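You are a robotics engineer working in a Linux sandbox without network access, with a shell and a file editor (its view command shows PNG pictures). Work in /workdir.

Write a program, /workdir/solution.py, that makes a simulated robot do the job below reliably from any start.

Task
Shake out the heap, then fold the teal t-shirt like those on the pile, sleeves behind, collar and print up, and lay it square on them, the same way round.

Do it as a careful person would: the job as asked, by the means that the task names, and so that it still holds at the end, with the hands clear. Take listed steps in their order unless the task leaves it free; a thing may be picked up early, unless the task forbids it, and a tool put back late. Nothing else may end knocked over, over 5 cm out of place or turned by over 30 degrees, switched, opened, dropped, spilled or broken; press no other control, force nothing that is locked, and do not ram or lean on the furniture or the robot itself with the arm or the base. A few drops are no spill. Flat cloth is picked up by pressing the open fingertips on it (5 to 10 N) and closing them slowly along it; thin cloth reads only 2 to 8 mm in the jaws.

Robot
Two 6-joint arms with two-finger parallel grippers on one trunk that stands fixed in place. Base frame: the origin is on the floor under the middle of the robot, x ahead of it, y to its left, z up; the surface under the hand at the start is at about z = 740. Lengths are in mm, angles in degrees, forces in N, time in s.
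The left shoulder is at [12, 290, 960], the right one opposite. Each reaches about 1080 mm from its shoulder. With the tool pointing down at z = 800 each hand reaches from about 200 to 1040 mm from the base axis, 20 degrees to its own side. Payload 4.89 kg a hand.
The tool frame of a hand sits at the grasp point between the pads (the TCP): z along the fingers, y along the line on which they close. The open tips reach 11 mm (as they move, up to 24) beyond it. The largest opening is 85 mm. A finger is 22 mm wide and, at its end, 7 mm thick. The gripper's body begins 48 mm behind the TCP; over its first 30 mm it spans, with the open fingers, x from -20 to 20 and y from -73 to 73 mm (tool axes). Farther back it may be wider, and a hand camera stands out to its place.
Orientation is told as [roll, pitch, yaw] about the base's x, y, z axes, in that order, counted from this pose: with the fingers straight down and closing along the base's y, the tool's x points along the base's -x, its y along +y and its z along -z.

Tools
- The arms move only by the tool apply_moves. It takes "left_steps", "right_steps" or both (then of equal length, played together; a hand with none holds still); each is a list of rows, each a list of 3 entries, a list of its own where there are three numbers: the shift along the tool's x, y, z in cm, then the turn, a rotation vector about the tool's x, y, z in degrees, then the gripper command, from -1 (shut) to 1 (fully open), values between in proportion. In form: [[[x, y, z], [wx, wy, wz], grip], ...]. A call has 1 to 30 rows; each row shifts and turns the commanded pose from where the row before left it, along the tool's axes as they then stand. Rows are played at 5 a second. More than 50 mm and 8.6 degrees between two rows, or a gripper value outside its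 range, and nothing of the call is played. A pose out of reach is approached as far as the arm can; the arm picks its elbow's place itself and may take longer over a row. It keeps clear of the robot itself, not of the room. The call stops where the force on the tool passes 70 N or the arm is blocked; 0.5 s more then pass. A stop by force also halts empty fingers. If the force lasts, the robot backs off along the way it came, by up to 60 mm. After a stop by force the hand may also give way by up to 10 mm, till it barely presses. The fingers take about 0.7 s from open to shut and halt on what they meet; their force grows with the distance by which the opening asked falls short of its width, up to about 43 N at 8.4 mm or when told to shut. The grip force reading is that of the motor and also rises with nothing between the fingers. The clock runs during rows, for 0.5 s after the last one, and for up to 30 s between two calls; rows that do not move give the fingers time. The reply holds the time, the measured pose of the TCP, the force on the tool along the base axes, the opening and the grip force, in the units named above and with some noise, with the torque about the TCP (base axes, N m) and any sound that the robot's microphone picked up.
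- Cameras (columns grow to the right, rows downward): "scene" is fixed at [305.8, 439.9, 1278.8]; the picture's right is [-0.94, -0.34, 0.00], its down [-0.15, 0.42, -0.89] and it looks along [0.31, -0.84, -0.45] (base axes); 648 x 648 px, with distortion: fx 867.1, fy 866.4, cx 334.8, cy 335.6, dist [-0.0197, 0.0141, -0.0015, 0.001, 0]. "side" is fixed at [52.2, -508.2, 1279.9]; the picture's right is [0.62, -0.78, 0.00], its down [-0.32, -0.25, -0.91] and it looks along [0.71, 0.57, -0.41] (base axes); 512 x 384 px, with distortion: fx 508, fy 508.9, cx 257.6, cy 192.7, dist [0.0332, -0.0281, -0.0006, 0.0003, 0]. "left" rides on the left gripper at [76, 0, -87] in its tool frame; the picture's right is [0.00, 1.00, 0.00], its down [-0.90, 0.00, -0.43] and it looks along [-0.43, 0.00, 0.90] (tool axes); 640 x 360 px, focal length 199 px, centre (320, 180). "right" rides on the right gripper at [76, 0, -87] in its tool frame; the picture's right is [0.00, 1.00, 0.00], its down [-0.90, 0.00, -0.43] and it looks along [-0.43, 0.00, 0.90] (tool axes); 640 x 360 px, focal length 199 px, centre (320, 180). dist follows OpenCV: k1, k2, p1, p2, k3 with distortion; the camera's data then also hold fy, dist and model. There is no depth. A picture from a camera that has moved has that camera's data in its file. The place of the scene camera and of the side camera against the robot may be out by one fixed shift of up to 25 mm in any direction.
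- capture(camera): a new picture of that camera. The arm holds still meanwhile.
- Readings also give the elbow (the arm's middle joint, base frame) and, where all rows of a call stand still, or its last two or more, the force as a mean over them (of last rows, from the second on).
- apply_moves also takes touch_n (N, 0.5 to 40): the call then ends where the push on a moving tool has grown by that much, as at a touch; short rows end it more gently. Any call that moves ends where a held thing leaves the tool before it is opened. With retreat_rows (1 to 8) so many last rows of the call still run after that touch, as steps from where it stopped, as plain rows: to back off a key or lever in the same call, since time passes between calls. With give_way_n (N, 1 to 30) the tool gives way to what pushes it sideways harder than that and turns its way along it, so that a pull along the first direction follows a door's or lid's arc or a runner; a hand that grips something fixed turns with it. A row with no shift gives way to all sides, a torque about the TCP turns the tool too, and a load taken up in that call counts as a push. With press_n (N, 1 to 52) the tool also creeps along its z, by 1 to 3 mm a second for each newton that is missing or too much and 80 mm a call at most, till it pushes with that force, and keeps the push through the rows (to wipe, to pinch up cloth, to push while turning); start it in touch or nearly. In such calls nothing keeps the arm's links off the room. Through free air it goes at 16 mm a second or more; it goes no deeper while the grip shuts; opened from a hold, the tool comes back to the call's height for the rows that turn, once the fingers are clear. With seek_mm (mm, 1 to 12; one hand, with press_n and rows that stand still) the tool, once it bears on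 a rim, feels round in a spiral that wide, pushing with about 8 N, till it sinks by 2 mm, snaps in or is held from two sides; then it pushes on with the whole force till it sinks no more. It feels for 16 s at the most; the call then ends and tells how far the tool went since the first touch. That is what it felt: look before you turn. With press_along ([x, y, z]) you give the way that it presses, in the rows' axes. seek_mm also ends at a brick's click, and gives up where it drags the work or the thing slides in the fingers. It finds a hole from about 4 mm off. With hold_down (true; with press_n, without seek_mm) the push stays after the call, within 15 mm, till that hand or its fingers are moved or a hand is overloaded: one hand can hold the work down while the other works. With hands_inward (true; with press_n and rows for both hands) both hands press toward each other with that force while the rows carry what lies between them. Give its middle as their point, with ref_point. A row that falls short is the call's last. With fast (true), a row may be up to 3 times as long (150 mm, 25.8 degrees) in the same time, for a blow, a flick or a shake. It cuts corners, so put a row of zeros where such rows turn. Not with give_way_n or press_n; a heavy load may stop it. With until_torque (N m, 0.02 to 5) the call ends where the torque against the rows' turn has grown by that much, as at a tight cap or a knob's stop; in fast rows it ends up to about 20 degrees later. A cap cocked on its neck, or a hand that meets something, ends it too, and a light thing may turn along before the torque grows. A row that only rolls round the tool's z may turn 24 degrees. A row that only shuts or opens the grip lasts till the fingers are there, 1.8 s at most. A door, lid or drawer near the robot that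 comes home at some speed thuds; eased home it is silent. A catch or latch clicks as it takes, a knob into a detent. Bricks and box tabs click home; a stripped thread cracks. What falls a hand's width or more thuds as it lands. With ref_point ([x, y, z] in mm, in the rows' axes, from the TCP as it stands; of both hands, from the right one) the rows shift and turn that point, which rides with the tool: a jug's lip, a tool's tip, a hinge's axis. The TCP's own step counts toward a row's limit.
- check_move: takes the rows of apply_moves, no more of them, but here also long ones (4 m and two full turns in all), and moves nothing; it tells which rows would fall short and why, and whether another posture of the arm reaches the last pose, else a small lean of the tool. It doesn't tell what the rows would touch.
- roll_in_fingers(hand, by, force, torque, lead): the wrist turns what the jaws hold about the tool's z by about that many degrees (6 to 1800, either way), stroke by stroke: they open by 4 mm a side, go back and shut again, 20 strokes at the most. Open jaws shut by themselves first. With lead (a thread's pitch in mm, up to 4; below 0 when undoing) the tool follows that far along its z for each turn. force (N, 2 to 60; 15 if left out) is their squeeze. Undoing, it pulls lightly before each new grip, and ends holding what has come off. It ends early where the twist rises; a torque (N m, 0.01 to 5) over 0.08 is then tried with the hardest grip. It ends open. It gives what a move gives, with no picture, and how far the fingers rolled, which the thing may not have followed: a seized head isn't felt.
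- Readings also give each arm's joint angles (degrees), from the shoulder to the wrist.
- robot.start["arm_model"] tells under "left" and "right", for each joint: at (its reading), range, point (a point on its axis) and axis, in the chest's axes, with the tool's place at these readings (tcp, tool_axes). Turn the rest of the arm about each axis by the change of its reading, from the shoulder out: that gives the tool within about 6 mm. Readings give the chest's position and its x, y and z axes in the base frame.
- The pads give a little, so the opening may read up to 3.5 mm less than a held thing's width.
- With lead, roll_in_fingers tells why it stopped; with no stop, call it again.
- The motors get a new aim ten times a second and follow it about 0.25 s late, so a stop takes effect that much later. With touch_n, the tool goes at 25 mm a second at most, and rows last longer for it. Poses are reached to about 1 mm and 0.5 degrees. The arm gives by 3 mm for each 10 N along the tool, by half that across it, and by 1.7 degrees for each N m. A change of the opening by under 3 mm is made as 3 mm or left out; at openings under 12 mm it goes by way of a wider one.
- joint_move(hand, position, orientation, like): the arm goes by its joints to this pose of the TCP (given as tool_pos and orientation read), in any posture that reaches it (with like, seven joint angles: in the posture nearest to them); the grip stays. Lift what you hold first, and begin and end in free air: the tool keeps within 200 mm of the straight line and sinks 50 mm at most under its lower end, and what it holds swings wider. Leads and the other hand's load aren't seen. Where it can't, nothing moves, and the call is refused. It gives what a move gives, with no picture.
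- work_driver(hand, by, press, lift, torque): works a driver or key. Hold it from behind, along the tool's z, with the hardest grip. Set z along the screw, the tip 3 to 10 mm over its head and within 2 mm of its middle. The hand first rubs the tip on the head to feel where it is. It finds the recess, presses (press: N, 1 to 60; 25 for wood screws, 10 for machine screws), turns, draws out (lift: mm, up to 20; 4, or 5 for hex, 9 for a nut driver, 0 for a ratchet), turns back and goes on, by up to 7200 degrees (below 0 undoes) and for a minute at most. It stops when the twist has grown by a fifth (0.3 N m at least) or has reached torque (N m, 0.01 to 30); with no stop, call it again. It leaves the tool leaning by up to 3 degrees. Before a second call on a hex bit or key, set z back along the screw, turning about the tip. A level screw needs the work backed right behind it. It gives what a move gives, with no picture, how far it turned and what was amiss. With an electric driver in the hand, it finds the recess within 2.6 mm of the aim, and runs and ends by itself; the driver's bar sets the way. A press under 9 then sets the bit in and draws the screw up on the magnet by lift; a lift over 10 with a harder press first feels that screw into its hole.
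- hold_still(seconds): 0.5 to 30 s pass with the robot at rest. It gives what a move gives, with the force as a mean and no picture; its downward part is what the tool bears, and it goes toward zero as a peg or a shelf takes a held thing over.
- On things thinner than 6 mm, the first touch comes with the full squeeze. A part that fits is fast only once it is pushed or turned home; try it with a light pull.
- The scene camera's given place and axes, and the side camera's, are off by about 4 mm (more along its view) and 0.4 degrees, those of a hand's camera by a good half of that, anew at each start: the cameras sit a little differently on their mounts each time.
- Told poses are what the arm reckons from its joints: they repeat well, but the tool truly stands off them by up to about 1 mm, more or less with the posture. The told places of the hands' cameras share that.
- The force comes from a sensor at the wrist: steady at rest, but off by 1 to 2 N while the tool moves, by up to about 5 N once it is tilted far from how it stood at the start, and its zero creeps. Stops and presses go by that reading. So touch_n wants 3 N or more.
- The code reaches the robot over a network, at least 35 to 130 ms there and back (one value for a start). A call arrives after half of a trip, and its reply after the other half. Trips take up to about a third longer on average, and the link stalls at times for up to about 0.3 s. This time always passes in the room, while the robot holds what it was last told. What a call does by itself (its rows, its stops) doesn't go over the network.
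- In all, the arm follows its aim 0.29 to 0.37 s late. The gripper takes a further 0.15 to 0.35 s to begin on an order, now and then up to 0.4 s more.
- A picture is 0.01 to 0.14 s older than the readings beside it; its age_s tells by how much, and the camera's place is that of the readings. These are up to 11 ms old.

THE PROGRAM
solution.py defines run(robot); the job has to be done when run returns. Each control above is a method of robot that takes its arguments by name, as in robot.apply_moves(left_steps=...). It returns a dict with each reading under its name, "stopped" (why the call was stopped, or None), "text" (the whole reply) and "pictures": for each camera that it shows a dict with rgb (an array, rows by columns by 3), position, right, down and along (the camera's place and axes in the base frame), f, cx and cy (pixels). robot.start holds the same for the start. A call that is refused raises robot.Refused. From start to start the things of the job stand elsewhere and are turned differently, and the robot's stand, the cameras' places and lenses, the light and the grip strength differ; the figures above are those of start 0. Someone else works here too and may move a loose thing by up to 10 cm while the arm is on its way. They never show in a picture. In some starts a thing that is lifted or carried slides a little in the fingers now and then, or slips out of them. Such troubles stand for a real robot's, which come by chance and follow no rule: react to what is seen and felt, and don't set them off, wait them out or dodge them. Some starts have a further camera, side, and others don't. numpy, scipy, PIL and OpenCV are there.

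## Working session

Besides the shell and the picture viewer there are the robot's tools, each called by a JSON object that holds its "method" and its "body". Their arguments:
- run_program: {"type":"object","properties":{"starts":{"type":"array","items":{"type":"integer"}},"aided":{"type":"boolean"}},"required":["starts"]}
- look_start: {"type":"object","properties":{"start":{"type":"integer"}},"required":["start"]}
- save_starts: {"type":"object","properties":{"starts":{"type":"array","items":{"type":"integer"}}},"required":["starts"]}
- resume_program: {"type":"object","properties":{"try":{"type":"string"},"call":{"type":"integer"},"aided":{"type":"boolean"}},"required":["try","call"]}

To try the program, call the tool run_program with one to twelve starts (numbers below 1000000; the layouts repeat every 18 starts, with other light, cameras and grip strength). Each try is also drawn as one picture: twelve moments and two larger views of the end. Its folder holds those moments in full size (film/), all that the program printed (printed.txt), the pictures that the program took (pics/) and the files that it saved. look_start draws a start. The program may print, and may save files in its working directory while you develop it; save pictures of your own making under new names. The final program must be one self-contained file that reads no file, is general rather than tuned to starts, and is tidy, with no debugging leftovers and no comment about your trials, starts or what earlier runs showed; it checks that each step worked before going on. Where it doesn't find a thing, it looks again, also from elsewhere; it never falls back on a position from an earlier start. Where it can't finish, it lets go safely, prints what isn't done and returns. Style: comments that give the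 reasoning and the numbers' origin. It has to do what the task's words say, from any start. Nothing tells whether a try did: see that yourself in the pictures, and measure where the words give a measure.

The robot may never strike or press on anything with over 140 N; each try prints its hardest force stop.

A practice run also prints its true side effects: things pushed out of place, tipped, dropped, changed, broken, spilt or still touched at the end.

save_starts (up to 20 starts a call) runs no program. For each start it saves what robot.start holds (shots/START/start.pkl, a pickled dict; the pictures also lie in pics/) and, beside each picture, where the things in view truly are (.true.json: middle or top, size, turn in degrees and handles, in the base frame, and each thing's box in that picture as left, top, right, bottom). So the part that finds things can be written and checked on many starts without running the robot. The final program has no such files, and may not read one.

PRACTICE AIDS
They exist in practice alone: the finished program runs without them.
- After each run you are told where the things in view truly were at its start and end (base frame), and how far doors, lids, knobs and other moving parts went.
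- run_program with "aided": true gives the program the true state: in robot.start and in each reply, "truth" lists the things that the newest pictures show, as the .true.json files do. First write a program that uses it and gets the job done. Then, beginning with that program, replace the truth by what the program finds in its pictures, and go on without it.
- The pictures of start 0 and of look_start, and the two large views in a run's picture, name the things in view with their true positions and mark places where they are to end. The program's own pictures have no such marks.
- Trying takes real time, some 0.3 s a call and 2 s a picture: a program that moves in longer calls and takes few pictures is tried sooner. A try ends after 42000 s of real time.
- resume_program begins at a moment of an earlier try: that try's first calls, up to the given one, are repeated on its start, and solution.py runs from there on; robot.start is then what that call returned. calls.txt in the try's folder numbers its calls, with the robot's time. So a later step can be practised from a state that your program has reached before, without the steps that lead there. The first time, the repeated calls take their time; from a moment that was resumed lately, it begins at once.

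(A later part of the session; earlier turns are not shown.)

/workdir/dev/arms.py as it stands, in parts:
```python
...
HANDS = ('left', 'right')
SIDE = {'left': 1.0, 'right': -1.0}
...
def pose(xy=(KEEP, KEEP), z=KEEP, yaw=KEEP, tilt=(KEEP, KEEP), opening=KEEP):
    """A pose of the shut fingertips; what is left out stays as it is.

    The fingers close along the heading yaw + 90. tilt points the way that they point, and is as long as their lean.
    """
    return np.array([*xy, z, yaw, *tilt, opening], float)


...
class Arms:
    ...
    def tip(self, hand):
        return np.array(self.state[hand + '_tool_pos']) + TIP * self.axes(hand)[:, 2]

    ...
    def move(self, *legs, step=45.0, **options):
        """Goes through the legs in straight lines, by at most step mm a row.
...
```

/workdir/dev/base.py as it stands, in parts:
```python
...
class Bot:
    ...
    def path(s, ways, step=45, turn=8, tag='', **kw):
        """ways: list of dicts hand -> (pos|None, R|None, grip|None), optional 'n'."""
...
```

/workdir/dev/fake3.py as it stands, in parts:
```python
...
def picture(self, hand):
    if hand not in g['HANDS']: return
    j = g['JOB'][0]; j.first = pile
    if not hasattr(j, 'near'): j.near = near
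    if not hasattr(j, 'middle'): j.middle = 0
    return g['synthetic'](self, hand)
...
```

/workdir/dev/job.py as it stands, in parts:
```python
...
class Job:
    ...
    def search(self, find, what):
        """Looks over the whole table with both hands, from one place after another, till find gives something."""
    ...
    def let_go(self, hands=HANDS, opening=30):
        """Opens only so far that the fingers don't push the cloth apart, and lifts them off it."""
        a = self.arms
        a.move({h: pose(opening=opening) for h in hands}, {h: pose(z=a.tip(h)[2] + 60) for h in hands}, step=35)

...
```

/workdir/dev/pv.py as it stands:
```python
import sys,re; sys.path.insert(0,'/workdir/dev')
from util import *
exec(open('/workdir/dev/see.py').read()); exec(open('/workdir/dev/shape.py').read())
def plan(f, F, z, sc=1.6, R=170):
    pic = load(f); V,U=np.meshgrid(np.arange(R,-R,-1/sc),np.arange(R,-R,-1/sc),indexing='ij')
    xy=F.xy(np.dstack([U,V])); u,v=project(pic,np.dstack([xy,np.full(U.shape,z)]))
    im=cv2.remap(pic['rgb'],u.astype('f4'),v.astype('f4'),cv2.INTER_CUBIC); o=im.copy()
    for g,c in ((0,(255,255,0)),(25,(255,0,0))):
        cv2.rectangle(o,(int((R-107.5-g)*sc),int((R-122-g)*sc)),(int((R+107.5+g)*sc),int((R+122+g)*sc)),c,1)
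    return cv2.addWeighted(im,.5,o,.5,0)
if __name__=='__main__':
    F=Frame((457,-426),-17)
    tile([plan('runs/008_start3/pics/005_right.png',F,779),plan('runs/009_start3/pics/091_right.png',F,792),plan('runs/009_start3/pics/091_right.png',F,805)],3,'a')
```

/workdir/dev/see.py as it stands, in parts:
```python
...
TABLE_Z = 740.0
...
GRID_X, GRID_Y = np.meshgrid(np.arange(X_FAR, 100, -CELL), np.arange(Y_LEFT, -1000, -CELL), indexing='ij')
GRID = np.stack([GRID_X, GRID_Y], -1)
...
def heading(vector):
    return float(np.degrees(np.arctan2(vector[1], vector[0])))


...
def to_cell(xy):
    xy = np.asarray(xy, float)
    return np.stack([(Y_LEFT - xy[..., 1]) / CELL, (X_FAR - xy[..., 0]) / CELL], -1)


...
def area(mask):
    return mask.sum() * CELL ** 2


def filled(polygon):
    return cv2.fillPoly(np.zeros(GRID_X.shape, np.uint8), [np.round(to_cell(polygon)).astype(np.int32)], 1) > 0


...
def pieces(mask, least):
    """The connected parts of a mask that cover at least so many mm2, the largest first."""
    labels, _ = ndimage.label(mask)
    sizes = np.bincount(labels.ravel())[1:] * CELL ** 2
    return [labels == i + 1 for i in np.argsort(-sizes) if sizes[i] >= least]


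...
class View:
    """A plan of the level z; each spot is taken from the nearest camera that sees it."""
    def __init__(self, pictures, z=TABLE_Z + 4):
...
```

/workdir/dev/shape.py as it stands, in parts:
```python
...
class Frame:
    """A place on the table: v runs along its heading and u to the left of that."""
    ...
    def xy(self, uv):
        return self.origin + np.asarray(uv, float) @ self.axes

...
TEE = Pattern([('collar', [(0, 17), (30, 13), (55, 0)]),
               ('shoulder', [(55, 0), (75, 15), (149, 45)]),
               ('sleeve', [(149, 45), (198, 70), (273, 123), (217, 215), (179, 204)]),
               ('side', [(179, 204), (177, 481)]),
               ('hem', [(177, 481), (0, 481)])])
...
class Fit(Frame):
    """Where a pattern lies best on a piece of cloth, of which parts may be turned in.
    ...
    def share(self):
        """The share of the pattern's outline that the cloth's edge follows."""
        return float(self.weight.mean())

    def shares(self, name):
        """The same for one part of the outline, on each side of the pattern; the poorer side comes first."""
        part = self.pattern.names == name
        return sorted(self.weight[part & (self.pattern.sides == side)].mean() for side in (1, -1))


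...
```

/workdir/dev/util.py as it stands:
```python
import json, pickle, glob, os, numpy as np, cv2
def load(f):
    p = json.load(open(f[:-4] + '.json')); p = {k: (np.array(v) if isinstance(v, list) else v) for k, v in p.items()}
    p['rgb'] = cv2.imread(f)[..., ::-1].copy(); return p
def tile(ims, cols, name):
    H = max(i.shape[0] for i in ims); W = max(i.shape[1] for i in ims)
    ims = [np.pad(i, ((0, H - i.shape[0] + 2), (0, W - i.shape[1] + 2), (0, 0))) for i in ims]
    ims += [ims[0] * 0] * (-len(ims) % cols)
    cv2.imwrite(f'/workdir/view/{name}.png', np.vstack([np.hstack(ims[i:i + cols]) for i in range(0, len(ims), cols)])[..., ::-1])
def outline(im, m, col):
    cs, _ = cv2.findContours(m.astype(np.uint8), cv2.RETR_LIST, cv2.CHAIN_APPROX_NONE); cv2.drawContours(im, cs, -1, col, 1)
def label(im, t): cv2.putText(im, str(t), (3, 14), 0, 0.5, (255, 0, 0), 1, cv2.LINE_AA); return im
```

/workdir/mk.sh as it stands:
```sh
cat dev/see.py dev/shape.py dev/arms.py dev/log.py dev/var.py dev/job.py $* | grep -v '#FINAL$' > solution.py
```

View /workdir/view/a.png

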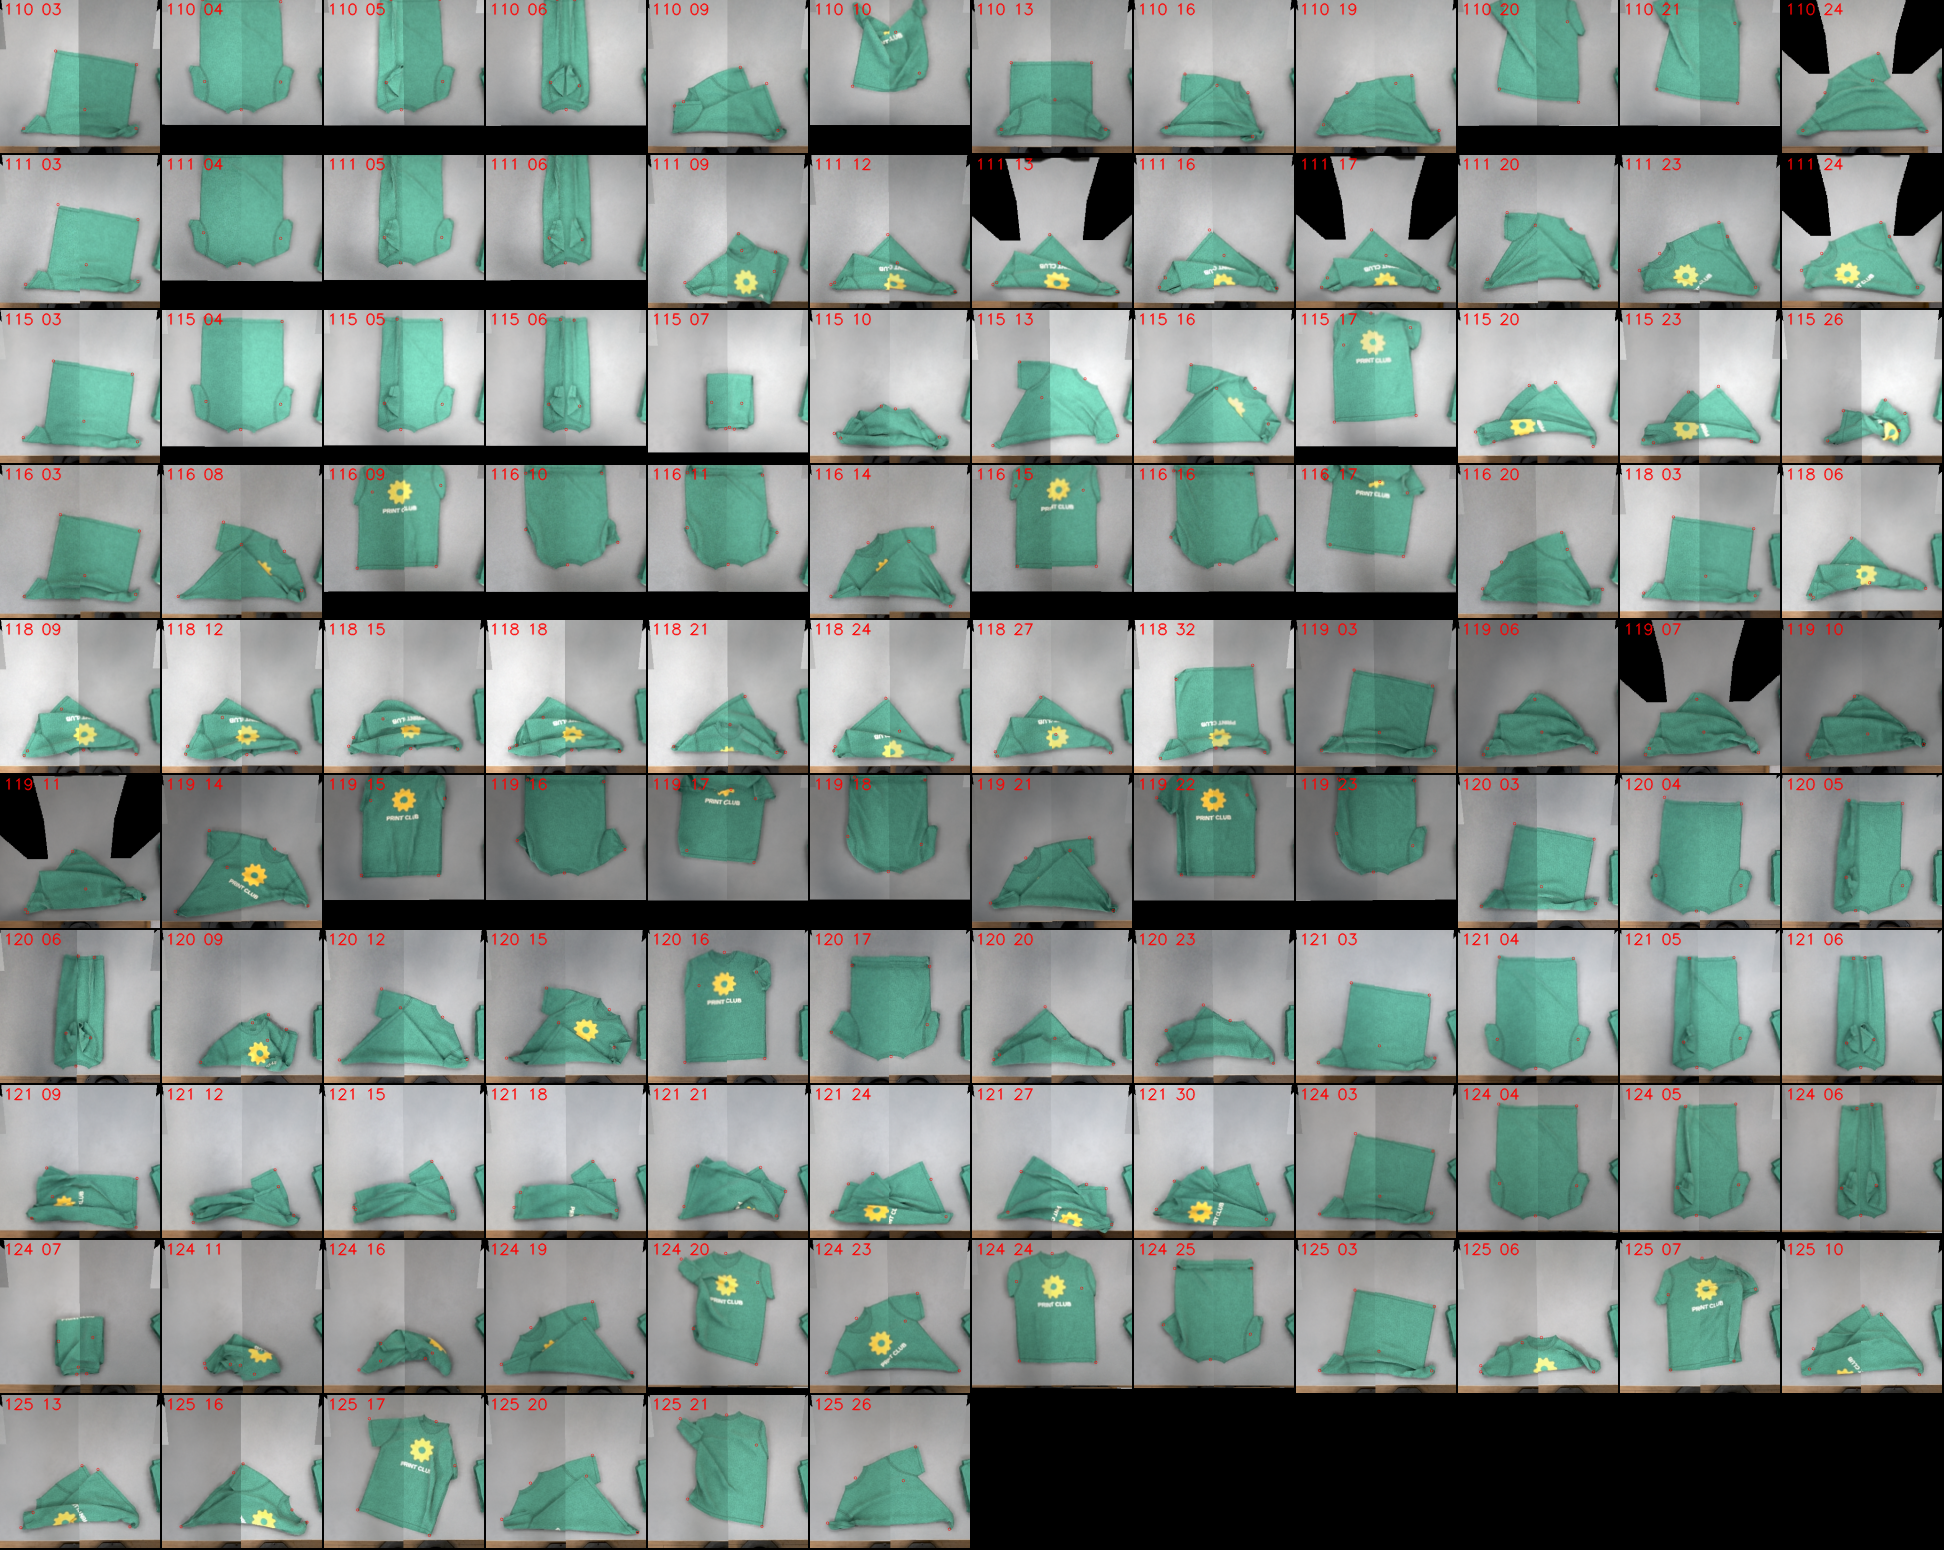

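```bash
cd /workdir; nproc; cat > dev/ds.py <<'E'
import sys,re; sys.path.insert(0,'/workdir/dev')
from pv import *
from multiprocessing import Pool
def items(d):
    caps=[float(l.split()[1]) for l in open(d+'/calls.txt') if 'capture' in l]
    pics=[f for f in sorted(glob.glob(d+'/pics/*.png')) if not os.path.basename(f).startswith('000')]
    if len(caps)!=len(pics): print('mismatch',d,len(caps),len(pics)); return []
    out=[]; n=0
    for l in open(d+'/log.txt'):
        if l.startswith('  pic'):
            t=float(re.search(r't=(\S+)',l).group(1)); c,neck=eval(re.search(r'\[.*\]',l).group()); op=float(l.split()[-2])
        if l.startswith('free'):
            fs=[p for p,tc in zip(pics,caps) if -0.15<tc-t<0.9][:2]; n+=1
            out.append(dict(name=f"{d[6:8]}_{d[14:]}.{n}",files=fs,truth=np.array(c+[neck])[:,:2],open=op))
    return out
def build(it):
    view=View([load(f) for f in it['files']],TABLE_Z+5); c=it['truth'].mean(0)
    m=min(pieces(view.cloth,4000),key=lambda m:np.linalg.norm(GRID[m].mean(0)-c))
    g=GRID[m].mean(0); a=to_cell(g+330).astype(int).clip(0); 
    return dict(it,mask=np.packbits(m),yellow=area(m&view.yellow),crop=a,rgb=view.rgb[a[1]:a[1]+330,a[0]:a[0]+330].clip(0,255).astype('u1'))
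def unpack(it): return np.unpackbits(it['mask'])[:GRID_X.size].reshape(GRID_X.shape)>0
if __name__=='__main__':
    X=[i for d in sys.argv[2:] for i in items(d)]
    with Pool(8) as p: R=p.map(build,X)
    pickle.dump(R,open(sys.argv[1],'wb')); print(len(R))
E
python3 dev/ds.py /tmp/ds.pkl runs/015_* runs/016_* runs/021_* runs/022_* runs/023_*; grep -B6 -h "out of reach" runs/023_start{116,125}/log.txt | grep -v truth | cut -c1-200
```

```text
2
mismatch runs/015_start14 14 0
mismatch runs/015_start19 14 0
mismatch runs/015_start20 24 0
mismatch runs/015_start21 24 0
mismatch runs/015_start22 24 0
mismatch runs/015_start23 24 0
mismatch runs/015_start25 24 0
mismatch runs/015_start28 24 0
mismatch runs/015_start29 24 0
mismatch runs/015_start35 24 0
mismatch runs/015_start36 24 0
mismatch runs/015_start8 24 0
191
  [ 7258] t=417.1 {'press_n': 7.0}  | l [319, 384, 747] [0, -15, -132] F[2.1, -1.9, 7.4] o8.1 | r [516, 205, 742] [0, 0, 48] F[-2.6, 3.0, 7.9] o3.5
  [ 7325] t=418.8   | l [409, 322, 947] [2, -3, -167] F[1.3, -9.1, 2.3] o8.1 | r [437, 44, 996] [0, 0, 1] F[-0.5, 9.6, -3.4] o3.5
     SHORT left 42
     SHORT right 67
TROUBLE a pose is out of reach
--
  [ 8855] t=480.0 {'press_n': 7.0}  | l [570, 322, 742] [0, 0, -132] F[3.1, -3.4, 6.9] o4.0 | r [770, 142, 743] [0, 0, 48] F[-4.2, 2.7, 6.5] o4.8
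  [ 8887] t=481.8   | l [588, 253, 994] [0, 0, -179] F[0.5, -3.7, -0.2] o3.6 | r [587, -14, 995] [0, 0, 0] F[0.5, 3.7, -0.1] o4.3
     SHORT left 172
     SHORT right 171
TROUBLE a pose is out of reach
```

```bash
cd /workdir; cat dev/fake.py | head -62; python3 - <<'E'
import pickle
s=pickle.load(open('/workdir/shots/0/start.pkl','rb')); print(s['arm_model']['right'])
E
grep -n "def pinch" -A16 dev/base.py | head -30
```

```text
"""Kinematic stand-in: checks row limits and code paths, no cloth."""
import pickle, numpy as np, json, sys, os
from scipy.spatial.transform import Rotation as Rot
sys.path.insert(0,'/workdir/dev'); import kin, cv2
DOWN = np.diag([-1.0, 1.0, -1.0])
class Fake:
    class Refused(Exception): pass
    def __init__(s, n):
        s.start = pickle.load(open(f'/workdir/shots/{n}/start.pkl', 'rb'))
        s.start['truth'] = json.load(open(f'/workdir/shots/{n}/pics/000_right.true.json'))['things']
        s.s = dict(s.start); s.n = 0
    def apply_moves(s, left_steps=None, right_steps=None, fast=False, **kw):
        if fast: assert 'press_n' not in kw
        if left_steps and right_steps: assert len(left_steps) == len(right_steps)
        P = {h: [(np.array(s.s[h + '_tool_pos']), Rot.from_euler('xyz', s.s[h + '_orientation'], degrees=True).as_matrix() @ DOWN)] for h in ('left', 'right')}
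        for h, rows in (('left', left_steps), ('right', right_steps)):
            if not rows: continue
            assert 1 <= len(rows) <= 30
            p = np.array(s.s[h + '_tool_pos']); R = Rot.from_euler('xyz', s.s[h + '_orientation'], degrees=True).as_matrix() @ DOWN
            for a, w, g in rows:
                k = 3 if fast else 1
                assert np.linalg.norm(a) <= 5 * k and np.linalg.norm(w) <= 8.6 * k and -1 <= g <= 1, (a, w, g)
                p = p + R @ np.array(a) * 10; R = R @ Rot.from_rotvec(w, degrees=True).as_matrix(); P[h].append((p, R))
            s.s[h + '_tool_pos'] = p.tolist(); s.s[h + '_orientation'] = Rot.from_matrix(R @ DOWN).as_euler('xyz', degrees=True).tolist()
            s.s[h + '_opening'] = round(max(4.0, (g + 1) * 42.5), 1); n = len(rows)
        cl = min(kin.clearance(P['left'][min(i, len(P['left']) - 1)], P['right'][min(i, len(P['right']) - 1)]) for i in range(n + 1))
        st = max(kin.stretch(h, *q)[0] for h in P for q in P[h]); low = min((q[0] - 87 * q[1][:, 2] + 76 * q[1][:, 0])[2] for h in P for q in P[h])
        mn = min(kin.stretch(h, *q)[0] for h in P for q in P[h]); wx = min((q[0] - 242 * q[1][:, 2])[0] for h in P for q in P[h])
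        if cl[0] < 50 or st > 812 or low < 790 or mn < 170 or wx < 270: s.g['say']('   !!! clearance', cl, 'stretch', round(mn), round(st), 'cam z', round(low), 'wx', round(wx))
        s.s['t'] = round(s.s['t'] + 0.2 * n + 0.6, 1); s.s['pictures'] = {}
        return dict(s.s)
    def capture(s, camera):
        pic = dict(s.start['pictures'][camera])
        if camera in ('left', 'right'):
            p = np.array(s.s[camera + '_tool_pos']); R = Rot.from_euler('xyz', s.s[camera + '_orientation'], degrees=True).as_matrix() @ DOWN
            pic.update(position=p + R @ [76, 0, -87], right=R @ [0, 1, 0], down=R @ [-.9, 0, -.436], along=R @ [-.436, 0, .9])
            im = np.full((360, 640, 3), (150, 100, 50), np.uint8)
            for poly, z, col in s.g['fake_scene'](s):
                poly = np.array(poly, float); poly = np.vstack([np.linspace(a, b, 30) for a, b in zip(poly, np.roll(poly, -1, 0))])
                u, v = s.g['project'](pic, np.c_[poly, np.full(len(poly), z)]); cv2.fillPoly(im, [np.clip(np.c_[u, v], -3000, 3000).round().astype(np.int32)], col)
            pic['rgb'] = im
        return dict(truth=s.start['truth'], pictures={camera: pic})
    def hold_still(s, seconds): s.s['t'] += seconds; return dict(s.s)
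if __name__ == '__main__':
    os.makedirs('/tmp/fake', exist_ok=True); os.chdir('/tmp/fake')
    g = {}; exec(open('/workdir/solution.py').read(), g); n = int(sys.argv[1]); f = Fake(n); f.g = g; g['FAKE'] = True
    import glob
    things = sum((json.load(open(x))['things'] for x in sorted(glob.glob(f'/workdir/shots/{n}/pics/*.true.json'))), []); f.start['truth'] = things
    pile = g['Frame'](*[(t['centre'][:2], t['yaw'] + 90) for t in things if t['name'].startswith('folded') and t['centre'][2] > 760][0]); heap = np.array(g['HEAPS'][n])
    near = {4: 490, 5: 400, 13: 383, 12: 390, 17: 440, 0: 340, 6: 340, 10: 300}.get(n, 245); teal = (70, 170, 140)
    def scene(s):
        cy = max(pile.xy(g['FOLDED'].corners)[:, 1].max() + 315, 0); t = g['NSHOT'][0]
        if t < 2: shirt = heap + [(100, 0), (0, 70), (10, 130), (-50, 130), (-40, 70), (-100, 0), (0, -70)]
        elif t == 2: tip = np.array(s.s['right_tool_pos'][:2]); shirt = g['Frame'](tip, 155).xy([(0, 0), (80, 380), (0, 480), (-80, 380)])
        elif t == 3: shirt = g['Frame']((near - 90, cy + 35), -9).xy(np.array([p for p in g['TEE'].corners if p[1] > 100]))
        else: shirt = g['Frame']((max(near + 485, 850) - 463, cy), 0).xy(g['TEE'].corners)
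        return [([(near, 600), (near + 800, 600), (near + 800, -750), (near, -750)], 740, (170, 170, 170)), (pile.xy(g['FOLDED'].corners), 781, teal),
                (pile.xy([(40, 0), (40, -80), (-40, -80), (-40, 0)]), 781, (220, 210, 60)), (shirt, 743, teal)]
    g['fake_scene'] = scene; g['run'](f)
    print(open('log.txt').read())
{'at': [-6.27, -6.46, 0.0, 107.36, 100.81, 90.02, -6.3], 'range': [[-170.0, 170.0], [-95.0, 112.0], [0.0, 0.0], [2.0, 164.0], [-66.0, 273.0], [-170.0, 170.0], [-175.0, 175.0]], 'point': [[60.0, -420.0, 0.0], [75.1, -282.8, 0.0], [75.1, -282.8, 0.0], [13.3, -407.8, 422.3], [395.9, -449.9, 348.2], [409.8, -323.6, 348.2], [509.0, -334.6, 248.0]], 'axis': [[0.0, 0.0, 1.0], [0.1093, 0.994, 0.0], [0.0, 0.0, 0.0], [0.1093, 0.994, 0.0], [-0.1093, -0.994, 0.0], [-0.994, 0.1093, 0.0017], [-0.0017, -0.0002, -1.0]], 'slides': [False, False, False, False, False, False, False], 'tcp': [508.7, -334.6, 105.9], 'tool_axes': [[-1.0, -0.0005, 0.0017], [-0.0005, 1.0, -0.0002], [-0.0017, -0.0002, -1.0]]}
```

```bash
cd /workdir; grep -n -E " 11[0-6]\.[0-9] s" runs/023_start119/calls.txt; cat > dev/r2.py <<'E'

# ---- resume (dev only)
_init0 = Arms.__init__
def init0(self, robot):
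    if 'arm_model' not in robot.start: robot.start['arm_model'] = {h: {'point': [[60, 420 * SIDE[h], 0]]} for h in HANDS}
    robot.start.setdefault('chest position', [0, 0, 960]); _init0(self, robot)
Arms.__init__ = init0
def tell(a, what, h='right'):
    s = a.state; print(what, s['t'], np.round(a.tip(h), 1), s[h + '_wrist_force'], s[h + '_torque'], s[h + '_opening'], s[h + '_joint angles'], s['stopped'])
E
cat > dev/x.py <<'E'
@guarded
def run(robot):
    a = Arms(robot); a.state.setdefault('stopped', None); tell(a, 'start'); a.picture('right'); a.picture('scene'); h = 'right'
    a.move({'rows': 2, h: pose()}, press_n=7.0); tell(a, 'press')
    for o in (42, 30, 20, 12, 0):
        try: a.move({h: pose(opening=o)}, press_n=7.0)
        except Trouble: pass
        tell(a, o)
    a.picture('right')
E
sh mk.sh dev/r2.py dev/x.py
```

```text
62:62 110.8 s apply_moves
63:63 113.4 s apply_moves
64:64 116.1 s apply_moves
```

{"method": "resume_program", "body": {"try": "023_start119", "call": 63, "aided": true}}

```text
start 119: the program ran to its end; ended at 122 s after 9 calls; force stops 1, the hardest at 83 N; side effects: club tee is still touched; picture: runs/024_start119/film.png
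truly, at the start (base frame, mm): teal t-shirt middle [569.0, -56.0, 775.0], its own corners (two of the hem, then the upper outer ends) [[600.0, -113.0, 741.0], [547.0, -67.0, 741.0], [566.0, 51.0, 741.0], [604.0, -27.0, 741.0]], the middle of its top edge [589.0, -37.0, 816.0], 17% lying open; folded teal t-shirt middle [478.0, -450.0, 771.0], turned -84.0 degrees; folded teal t-shirt middle [490.0, -441.0, 750.0], turned -87.0 degrees; yellow filament refill middle [953.0, -675.0, 815.0], turned -95.0 degrees
truly, at the end (base frame, mm): teal t-shirt middle [377.0, 8.0, 752.0], its own corners (two of the hem, then the upper outer ends) [[314.0, 215.0, 742.0], [523.0, 14.0, 742.0], [313.0, -257.0, 750.0], [288.0, 233.0, 743.0]], the middle of its top edge [385.0, -15.0, 742.0], 43% lying open; folded teal t-shirt middle [490.0, -441.0, 750.0], turned -87.0 degrees; folded teal t-shirt middle [478.0, -450.0, 771.0], turned -84.0 degrees
start 113.4 [ 316.9 -234.1  743.4] [-0.5, 0.0, 0.0] [0.0, -0.08, 0.0] 55.4 [10.9, 8.3, 0.0, 152.9, 161.2, 90.0, -62.9] None
press 114.7 [ 316.7 -234.2  739.3] [0.1, -0.3, 0.2] [0.05, 0.03, 0.0] 55.4 [10.9, 9.4, 0.0, 153.1, 162.5, 90.0, -62.8] None
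42 116.3 [ 316.6 -234.2  739.3] [-0.3, -0.3, 0.1] [0.04, -0.04, 0.01] 42.1 [10.9, 9.4, 0.0, 153.1, 162.5, 90.0, -62.8] None
30 117.9 [ 316.7 -234.2  739.4] [-1.4, -0.8, 6.8] [0.05, 0.02, -0.01] 28.5 [10.9, 9.4, 0.0, 153.1, 162.4, 90.0, -62.8] None
20 119.5 [ 316.7 -234.2  739.8] [-2.2, -0.7, 11.0] [0.01, 0.07, -0.07] 18.3 [10.9, 9.2, 0.0, 153.1, 162.2, 90.0, -63.3] None
12 121.2 [ 316.5 -234.2  739.9] [-1.2, -0.3, 8.3] [-0.02, 0.05, 0.07] 10.9 [10.9, 9.2, 0.0, 153.1, 162.2, 90.0, -62.9] None
0 122.3 [ 316.9 -233.7  739.7] [-15.4, -3.8, 47.9] [0.05, 0.39, -0.03] 5.1 [11.0, 9.3, 0.0, 152.8, 161.9, 90.0, -62.8] stopped in row 1 (right hand): the force on the tool passed its limit at 83 N (the readings are from after the stop); the commanded pose is now the measured one
```

```bash
cd /workdir; cat > dev/ds2.py <<'E'
from ds import *
def f(it):
    m=unpack(it); out=[]
    for about in (None,15):
        F=Fit(m,TEE,about=about); out.append(F)
    return out
if __name__=='__main__':
    D=pickle.load(open('/tmp/ds.pkl','rb'))
    with Pool(2) as p: R=p.map(f,D)
    pickle.dump([[(F.origin,F.angle,F.weight,F.spill) for F in r] for r in R],open('/tmp/fits.pkl','wb'))
E
time python3 dev/ds2.py
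```

```text
real	0m26.606s
user	0m27.554s
sys	0m2.578s
```

```bash
cd /workdir; cat > dev/x.py <<'E'
@guarded
def run(robot):
    j = Job(robot); a = j.arms; a.state.setdefault('stopped', None); h = 'right'
    for n, (o, up) in enumerate(((12, 2), (12, 2), (9, 2), (12, 3))):
        try:
            if n: a.move({h: pose((317, -234 + 8 * n), 790, opening=55)}, {h: pose(z=752)}, {h: pose(z=741)})
            a.move({'rows': 2, h: pose()}, {h: pose(opening=o)}, press_n=7.0); tell(a, f'press {o}')
            a.move({h: pose(z=a.tip(h)[2] + up)}, {h: pose(opening=0)}); tell(a, f'shut {up}')
            a.move({h: pose(z=830)}); tell(a, 'lift'); print([np.round(t['own_corners'][2]) for t in a.state['truth'] if t['name'] == 'teal t-shirt'])
            a.move({h: pose((317, -260), 750)})
        except Trouble: tell(a, 'trouble')
        j.let_go([h])
E
sh mk.sh dev/r2.py dev/x.py
```

```text
(no output)
```

{"method": "resume_program", "body": {"try": "023_start119", "call": 63, "aided": true}}

```text
start 119: the program ran to its end; ended at 161 s after 23 calls; force stops 0; side effects: none; picture: runs/025_start119/film.png
truly, at the start (base frame, mm): teal t-shirt middle [569.0, -56.0, 775.0], its own corners (two of the hem, then the upper outer ends) [[600.0, -113.0, 741.0], [547.0, -67.0, 741.0], [566.0, 51.0, 741.0], [604.0, -27.0, 741.0]], the middle of its top edge [589.0, -37.0, 816.0], 17% lying open; folded teal t-shirt middle [478.0, -450.0, 771.0], turned -84.0 degrees; folded teal t-shirt middle [490.0, -441.0, 750.0], turned -87.0 degrees; yellow filament refill middle [953.0, -675.0, 815.0], turned -95.0 degrees
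truly, at the end (base frame, mm): teal t-shirt middle [342.0, -121.0, 752.0], its own corners (two of the hem, then the upper outer ends) [[285.0, 88.0, 742.0], [490.0, -106.0, 742.0], [311.0, -330.0, 741.0], [255.0, 101.0, 741.0]], the middle of its top edge [359.0, -148.0, 751.0], 41% lying open; folded teal t-shirt middle [478.0, -450.0, 771.0], turned -84.0 degrees; folded teal t-shirt middle [490.0, -441.0, 750.0], turned -87.0 degrees
press 12 115.7 [ 317.1 -233.9  740.1] [-0.9, -1.1, 6.8] [0.05, 0.04, 0.0] 11.3 [11.0, 9.3, 0.0, 153.0, 162.2, 90.0, -62.8] None
shut 2 117.9 [ 317.1 -233.9  740.2] [-0.2, -0.4, 0.2] [0.06, -0.03, -0.01] 4.3 [11.0, 9.2, 0.0, 153.0, 162.1, 90.0, -62.7] None
lift 119.1 [ 316.6 -234.1  830. ] [-0.2, 0.5, -0.6] [-0.04, -0.02, -0.02] 4.3 [10.9, -11.8, 0.0, 147.3, 135.4, 90.0, -62.8] None
[array([ 310., -258.,  837.])]
press 12 125.0 [ 319.2 -226.1  741.3] [2.0, -0.3, 8.4] [0.02, -0.14, 0.01] 12.5 [12.4, 9.6, 0.0, 152.4, 162.6, 90.0, -61.2] None
shut 2 127.0 [ 318.3 -226.3  741.6] [0.0, -0.1, 3.5] [-0.04, -0.02, -0.01] 4.7 [12.2, 9.3, 0.0, 151.8, 160.6, 89.9, -61.7] None
lift 128.2 [ 316.9 -226.7  828.6] [-0.2, -0.3, -0.1] [0.06, -0.07, -0.02] 4.7 [12.1, -10.8, 0.0, 146.9, 136.1, 89.7, -61.8] None
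[array([ 292., -279.,  839.])]
press 9 135.3 [ 318.7 -217.6  742.2] [0.9, 0.5, 6.2] [0.08, -0.1, 0.0] 8.6 [14.0, 9.8, 0.0, 151.5, 161.7, 90.0, -59.7] None
shut 2 141.3 [ 318.4 -217.9  742.4] [0.6, 0.7, 3.5] [0.04, -0.07, 0.0] 8.6 [14.0, 9.7, 0.0, 151.3, 161.1, 90.1, -59.7] None
lift 143.2 [ 317.5 -218.2  829.4] [-0.1, -0.1, -0.6] [0.04, 0.0, -0.01] 5.9 [13.8, -9.7, 0.0, 145.9, 136.0, 89.9, -60.2] None
[array([ 300., -291.,  801.])]
press 12 150.8 [ 318.6 -209.4  744.4] [-0.8, 0.2, 7.9] [0.03, 0.02, 0.0] 12.5 [15.4, 9.7, 0.0, 150.4, 160.2, 89.9, -58.2] None
shut 3 156.9 [ 317.9 -209.5  746.2] [-0.5, -0.2, 3.5] [0.05, 0.01, 0.02] 6.6 [15.4, 9.2, 0.0, 150.2, 159.3, 90.0, -58.5] None
lift 158.2 [ 316.9 -209.3  829. ] [0.1, 0.4, -0.6] [-0.04, 0.01, 0.01] 6.2 [15.6, -8.7, 0.0, 145.3, 136.5, 90.0, -58.4] None
[array([ 304., -303.,  764.])]
```

```bash
cd /workdir; cat > dev/ds3.py <<'E'
from ds import *
D=pickle.load(open('/tmp/ds.pkl','rb')); R=pickle.load(open('/tmp/fits.pkl','rb'))
def mk(o,a,w,s):
    F=Fit.__new__(Fit); Frame.__init__(F,o,a); F.pattern,F.weight,F.spill=TEE,w,s; return F
for it,r in zip(D,R): it['free'],it['prior']=mk(*r[0]),mk(*r[1]); it['m']=unpack(it)
FULL=area(filled(Frame((400,0),0).xy(TEE.corners)))
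if __name__=='__main__':
  print(FULL)
  for it in sorted(D,key=lambda it:area(it['m'])):
    F=it['free']; T=it['truth']; th=heading(T[:2].mean(0)-T[4]); top=sum(F.shares('collar'))>1 and F.shares('shoulder')[0]>.45
    nominal=it['name'][:2]!='23' and it['name'][3:6]!='107'
    if area(it['m'])/FULL>0.56 and not nominal: print(it['name'].ljust(10),f"A {area(it['m'])/FULL:.2f} open {it['open']:.2f} th {th:4.0f} free {F.angle:4.0f} {F.share():.2f} top {top:d} hem {F.shares('hem')[0]:.1f}/{F.shares('hem')[1]:.1f} prior {it['prior'].angle:3.0f} {it['prior'].share():.2f} y {it['yellow']:.0f}")
  for k in '12': 
    A=[area(it['m'])/FULL for it in D if it['name'][:2]!='23' and it['name'][3:6]!='107' and it['name'][-1]==k]; print(k,np.round(np.percentile(A,[0,50,100]),2))
E
cd dev; python3 ds3.py
```

```text
181716.0
23_111.6   A 0.56 open 0.58 th  111 free  146 0.39 top 0 hem 0.0/0.0 prior  -3 0.24 y 0
23_119.9   A 0.56 open 0.58 th -109 free -141 0.48 top 1 hem 0.0/0.0 prior   1 0.18 y 0
23_120.4   A 0.57 open 0.60 th  103 free  135 0.47 top 1 hem 0.0/0.0 prior -15 0.26 y 0
23_116.6   A 0.58 open 0.60 th -116 free -144 0.44 top 1 hem 0.0/0.0 prior  -0 0.19 y 1164
23_116.2   A 0.58 open 0.61 th  104 free  134 0.45 top 1 hem 0.0/0.0 prior -15 0.26 y 1560
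23_125.8   A 0.59 open 0.61 th -105 free -135 0.45 top 1 hem 0.0/0.1 prior  16 0.26 y 0
23_108.8   A 0.59 open 0.61 th  120 free  137 0.42 top 1 hem 0.0/0.1 prior -11 0.25 y 7096
23_125.10  A 0.60 open 0.62 th -111 free -132 0.43 top 1 hem 0.0/0.0 prior  10 0.18 y 0
23_108.4   A 0.60 open 0.61 th  112 free  132 0.33 top 1 hem 0.0/0.0 prior  -9 0.27 y 5556
23_120.6   A 0.60 open 0.63 th  112 free  139 0.41 top 1 hem 0.0/0.0 prior -11 0.24 y 6080
23_112.9   A 0.60 open 0.61 th  108 free  138 0.44 top 1 hem 0.0/0.0 prior -12 0.26 y 0
23_124.7   A 0.61 open 0.63 th -110 free -136 0.48 top 1 hem 0.0/0.1 prior  13 0.25 y 6624
23_115.6   A 0.61 open 0.64 th  111 free  139 0.41 top 1 hem 0.0/0.0 prior -11 0.24 y 1300
23_110.5   A 0.64 open 0.66 th    6 free    0 0.44 top 0 hem 0.9/1.0 prior   0 0.44 y 0
23_115.4   A 0.66 open 0.67 th  122 free  142 0.44 top 1 hem 0.0/0.1 prior  -0 0.26 y 0
23_112.11  A 0.66 open 0.66 th  110 free  137 0.48 top 1 hem 0.0/0.0 prior -14 0.27 y 3252
23_119.4   A 0.67 open 0.69 th  119 free  143 0.56 top 1 hem 0.0/0.2 prior  -7 0.28 y 6868
23_125.1   A 0.68 open 0.69 th  -16 free   -9 0.44 top 0 hem 0.8/0.9 prior  -9 0.44 y 0
23_120.1   A 0.68 open 0.70 th  -13 free   -7 0.44 top 0 hem 0.8/0.8 prior  -7 0.44 y 0
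23_116.1   A 0.68 open 0.70 th  -16 free   -9 0.46 top 0 hem 0.8/0.9 prior -10 0.46 y 0
23_124.1   A 0.68 open 0.70 th  -15 free   -9 0.48 top 0 hem 0.9/0.9 prior  -9 0.48 y 0
23_119.1   A 0.68 open 0.69 th  -14 free   -9 0.51 top 0 hem 0.8/0.9 prior  -9 0.51 y 0
23_118.1   A 0.69 open 0.70 th   -9 free   -7 0.49 top 0 hem 0.9/0.9 prior  -7 0.49 y 0
23_111.1   A 0.69 open 0.70 th  -13 free   -8 0.47 top 0 hem 0.8/0.9 prior  -8 0.47 y 0
23_110.1   A 0.69 open 0.70 th  -13 free   -8 0.49 top 0 hem 0.9/0.9 prior  -8 0.49 y 0
23_115.1   A 0.69 open 0.70 th   -9 free   -7 0.46 top 0 hem 0.7/0.9 prior  -7 0.46 y 0
23_118.10  A 0.69 open 0.71 th    1 free    7 0.35 top 0 hem 0.4/0.8 prior   7 0.35 y 4776
23_108.1   A 0.70 open 0.70 th  -15 free  -12 0.49 top 0 hem 0.9/0.9 prior -12 0.49 y 0
23_121.1   A 0.70 open 0.71 th  -11 free   -8 0.47 top 0 hem 0.9/0.9 prior  -8 0.47 y 0
23_124.6   A 0.73 open 0.76 th  179 free  178 0.28 top 0 hem 0.0/0.3 prior   8 0.26 y 6032
22_107.2   A 0.74 open 0.74 th -168 free -159 0.36 top 0 hem 0.7/0.9 prior  48 0.24 y 4892
23_119.7   A 0.75 open 0.73 th  171 free  175 0.41 top 0 hem 0.9/0.9 prior  -2 0.34 y 1504
23_125.9   A 0.76 open 0.78 th  179 free  178 0.33 top 0 hem 0.0/0.5 prior   3 0.28 y 0
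23_116.9   A 0.76 open 0.76 th  169 free  174 0.38 top 0 hem 0.8/0.9 prior  -3 0.33 y 1460
23_112.6   A 0.77 open 0.75 th  180 free -178 0.35 top 0 hem 0.7/1.0 prior  -1 0.32 y 3308
23_108.7   A 0.77 open 0.76 th  177 free  180 0.32 top 0 hem 0.5/0.9 prior  -1 0.28 y 2520
23_108.10  A 0.78 open 0.78 th    2 free    1 0.32 top 1 hem 0.0/0.0 prior   1 0.32 y 0
23_116.5   A 0.78 open 0.78 th    2 free   -0 0.36 top 0 hem 0.8/0.9 prior  -0 0.36 y 0
23_119.8   A 0.79 open 0.78 th   -1 free   -0 0.32 top 0 hem 0.9/1.0 prior  -0 0.32 y 0
23_119.11  A 0.79 open 0.79 th   -2 free    0 0.36 top 1 hem 0.0/0.0 prior   0 0.36 y 0
23_116.4   A 0.79 open 0.80 th    2 free    1 0.38 top 0 hem 0.9/1.0 prior   1 0.38 y 0
23_124.9   A 0.80 open 0.81 th   -2 free   -0 0.35 top 1 hem 0.0/0.0 prior  -0 0.35 y 0
23_110.10  A 0.81 open 0.81 th  178 free  166 0.50 top 0 hem 0.3/1.0 prior  17 0.36 y 0
23_110.9   A 0.81 open 0.83 th -177 free -178 0.46 top 1 hem 0.0/0.7 prior  20 0.38 y 0
23_112.5   A 0.83 open 0.81 th    2 free    2 0.45 top 1 hem 0.0/0.0 prior   2 0.45 y 0
23_108.6   A 0.83 open 0.82 th   -2 free   -0 0.36 top 1 hem 0.0/0.0 prior  -0 0.36 y 0
23_125.3   A 0.83 open 0.85 th  180 free -177 0.41 top 0 hem 0.2/0.9 prior -24 0.38 y 5748
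23_116.8   A 0.83 open 0.84 th    4 free    2 0.38 top 1 hem 0.0/0.0 prior   2 0.38 y 0
23_125.7   A 0.83 open 0.85 th  157 free  159 0.53 top 0 hem 0.7/0.9 prior   5 0.40 y 6388
23_120.8   A 0.84 open 0.85 th    0 free    1 0.39 top 0 hem 0.0/0.0 prior   1 0.39 y 0
23_119.6   A 0.84 open 0.83 th   -1 free   -2 0.44 top 1 hem 0.0/0.0 prior  -2 0.44 y 0
23_115.7   A 0.84 open 0.85 th -178 free -174 0.46 top 0 hem 0.7/0.9 prior -10 0.38 y 4584
23_124.8   A 0.84 open 0.86 th -177 free -179 0.47 top 1 hem 0.6/0.9 prior  11 0.38 y 6452
23_119.5   A 0.85 open 0.85 th  178 free -179 0.50 top 1 hem 0.6/1.0 prior  -7 0.37 y 6852
23_108.9   A 0.85 open 0.85 th  176 free -180 0.51 top 0 hem 1.0/1.0 prior -28 0.40 y 5524
23_120.7   A 0.86 open 0.88 th -180 free -176 0.51 top 0 hem 0.9/0.9 prior  -6 0.42 y 6676
23_116.7   A 0.87 open 0.88 th  180 free  180 0.52 top 1 hem 0.5/0.8 prior  10 0.36 y 6244
23_120.5   A 0.87 open 0.90 th  180 free -178 0.56 top 1 hem 0.8/1.0 prior  -5 0.35 y 0
23_119.10  A 0.88 open 0.87 th -177 free -180 0.54 top 1 hem 0.8/1.0 prior  29 0.36 y 7200
23_116.3   A 0.88 open 0.89 th  179 free -178 0.50 top 1 hem 0.6/1.0 prior  -6 0.37 y 6972
23_108.5   A 0.88 open 0.88 th -178 free -178 0.61 top 1 hem 0.8/1.0 prior  -0 0.38 y 6988
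23_112.4   A 0.89 open 0.88 th  176 free  177 0.60 top 1 hem 0.9/1.0 prior  -7 0.36 y 7264
23_115.5   A 0.90 open 0.90 th  178 free  180 0.61 top 1 hem 0.9/0.9 prior  -7 0.35 y 0
23_112.12  A 0.90 open 0.88 th  179 free  178 0.64 top 1 hem 1.0/1.0 prior -10 0.41 y 7312
23_120.2   A 0.90 open 0.92 th   -3 free   -3 0.57 top 1 hem 0.8/0.9 prior  -3 0.58 y 0
23_124.2   A 0.90 open 0.93 th   -1 free   -1 0.58 top 1 hem 0.8/0.8 prior  -1 0.58 y 0
23_121.2   A 0.92 open 0.93 th   -0 free   -2 0.62 top 1 hem 0.8/0.9 prior  -2 0.62 y 0
23_111.2   A 0.92 open 0.93 th   -2 free    0 0.65 top 1 hem 0.8/0.9 prior   0 0.65 y 0
23_115.2   A 0.93 open 0.94 th   -1 free   -1 0.67 top 1 hem 0.8/1.0 prior  -1 0.67 y 0
23_110.6   A 0.93 open 0.94 th    0 free   -0 0.63 top 1 hem 0.8/0.8 prior  -0 0.63 y 6948
23_110.2   A 0.93 open 0.94 th   -0 free    0 0.63 top 1 hem 0.8/0.8 prior   0 0.63 y 0
23_112.10  A 0.94 open 0.91 th  177 free  179 0.73 top 1 hem 0.9/1.0 prior   2 0.35 y 0
23_108.2   A 0.95 open 0.94 th    0 free    0 0.66 top 1 hem 0.7/0.8 prior   0 0.66 y 0
1 [0.67 0.69 0.72]
2 [0.9  0.93 0.97]
```

```bash
cd /workdir; ls; ls dev; wc -l dev/{see,shape,arms,job,var,log}.py; cat mk.sh final.sh
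```

```text
chk.sh
dev
final.sh
mk.sh
pics
runs
shots
solution.py
start0
view
arms.py
base.py
cr.py
cr2.py
dry.py
ds.py
ds2.py
ds3.py
e1.py
e2.py
e3.py
e4.py
e5.py
e6.py
ev.py
ev2.py
fake.py
fake2.py
fake3.py
fv.py
hm.py
hm2.py
hv.py
job.py
job0.py
job1.py
job2.py
job3.py
kin.py
log.py
m.py
mont.py
mv.py
old
ortho0.py
p1.py
pv.py
r1.py
r2.py
rv.py
scene.py
see.py
seq.py
shape.py
sum.sh
t1.py
t10.py
t11.py
t2.py
t3.py
t4.py
t5.py
t6.py
t7.py
t8.py
t9.py
tab.py
tr.py
tr2.py
util.py
var.py
x.py
z.py
zoom.py
  138 dev/see.py
  180 dev/shape.py
  190 dev/arms.py
  502 dev/job.py
    9 dev/var.py
   47 dev/log.py
 1066 total
cat dev/see.py dev/shape.py dev/arms.py dev/log.py dev/var.py dev/job.py $* | grep -v '#FINAL$' > solution.py
cat dev/see.py dev/shape.py dev/arms.py dev/job.py | grep -v '#DEV$' | sed 's/ #FINAL$//' > solution.py
```

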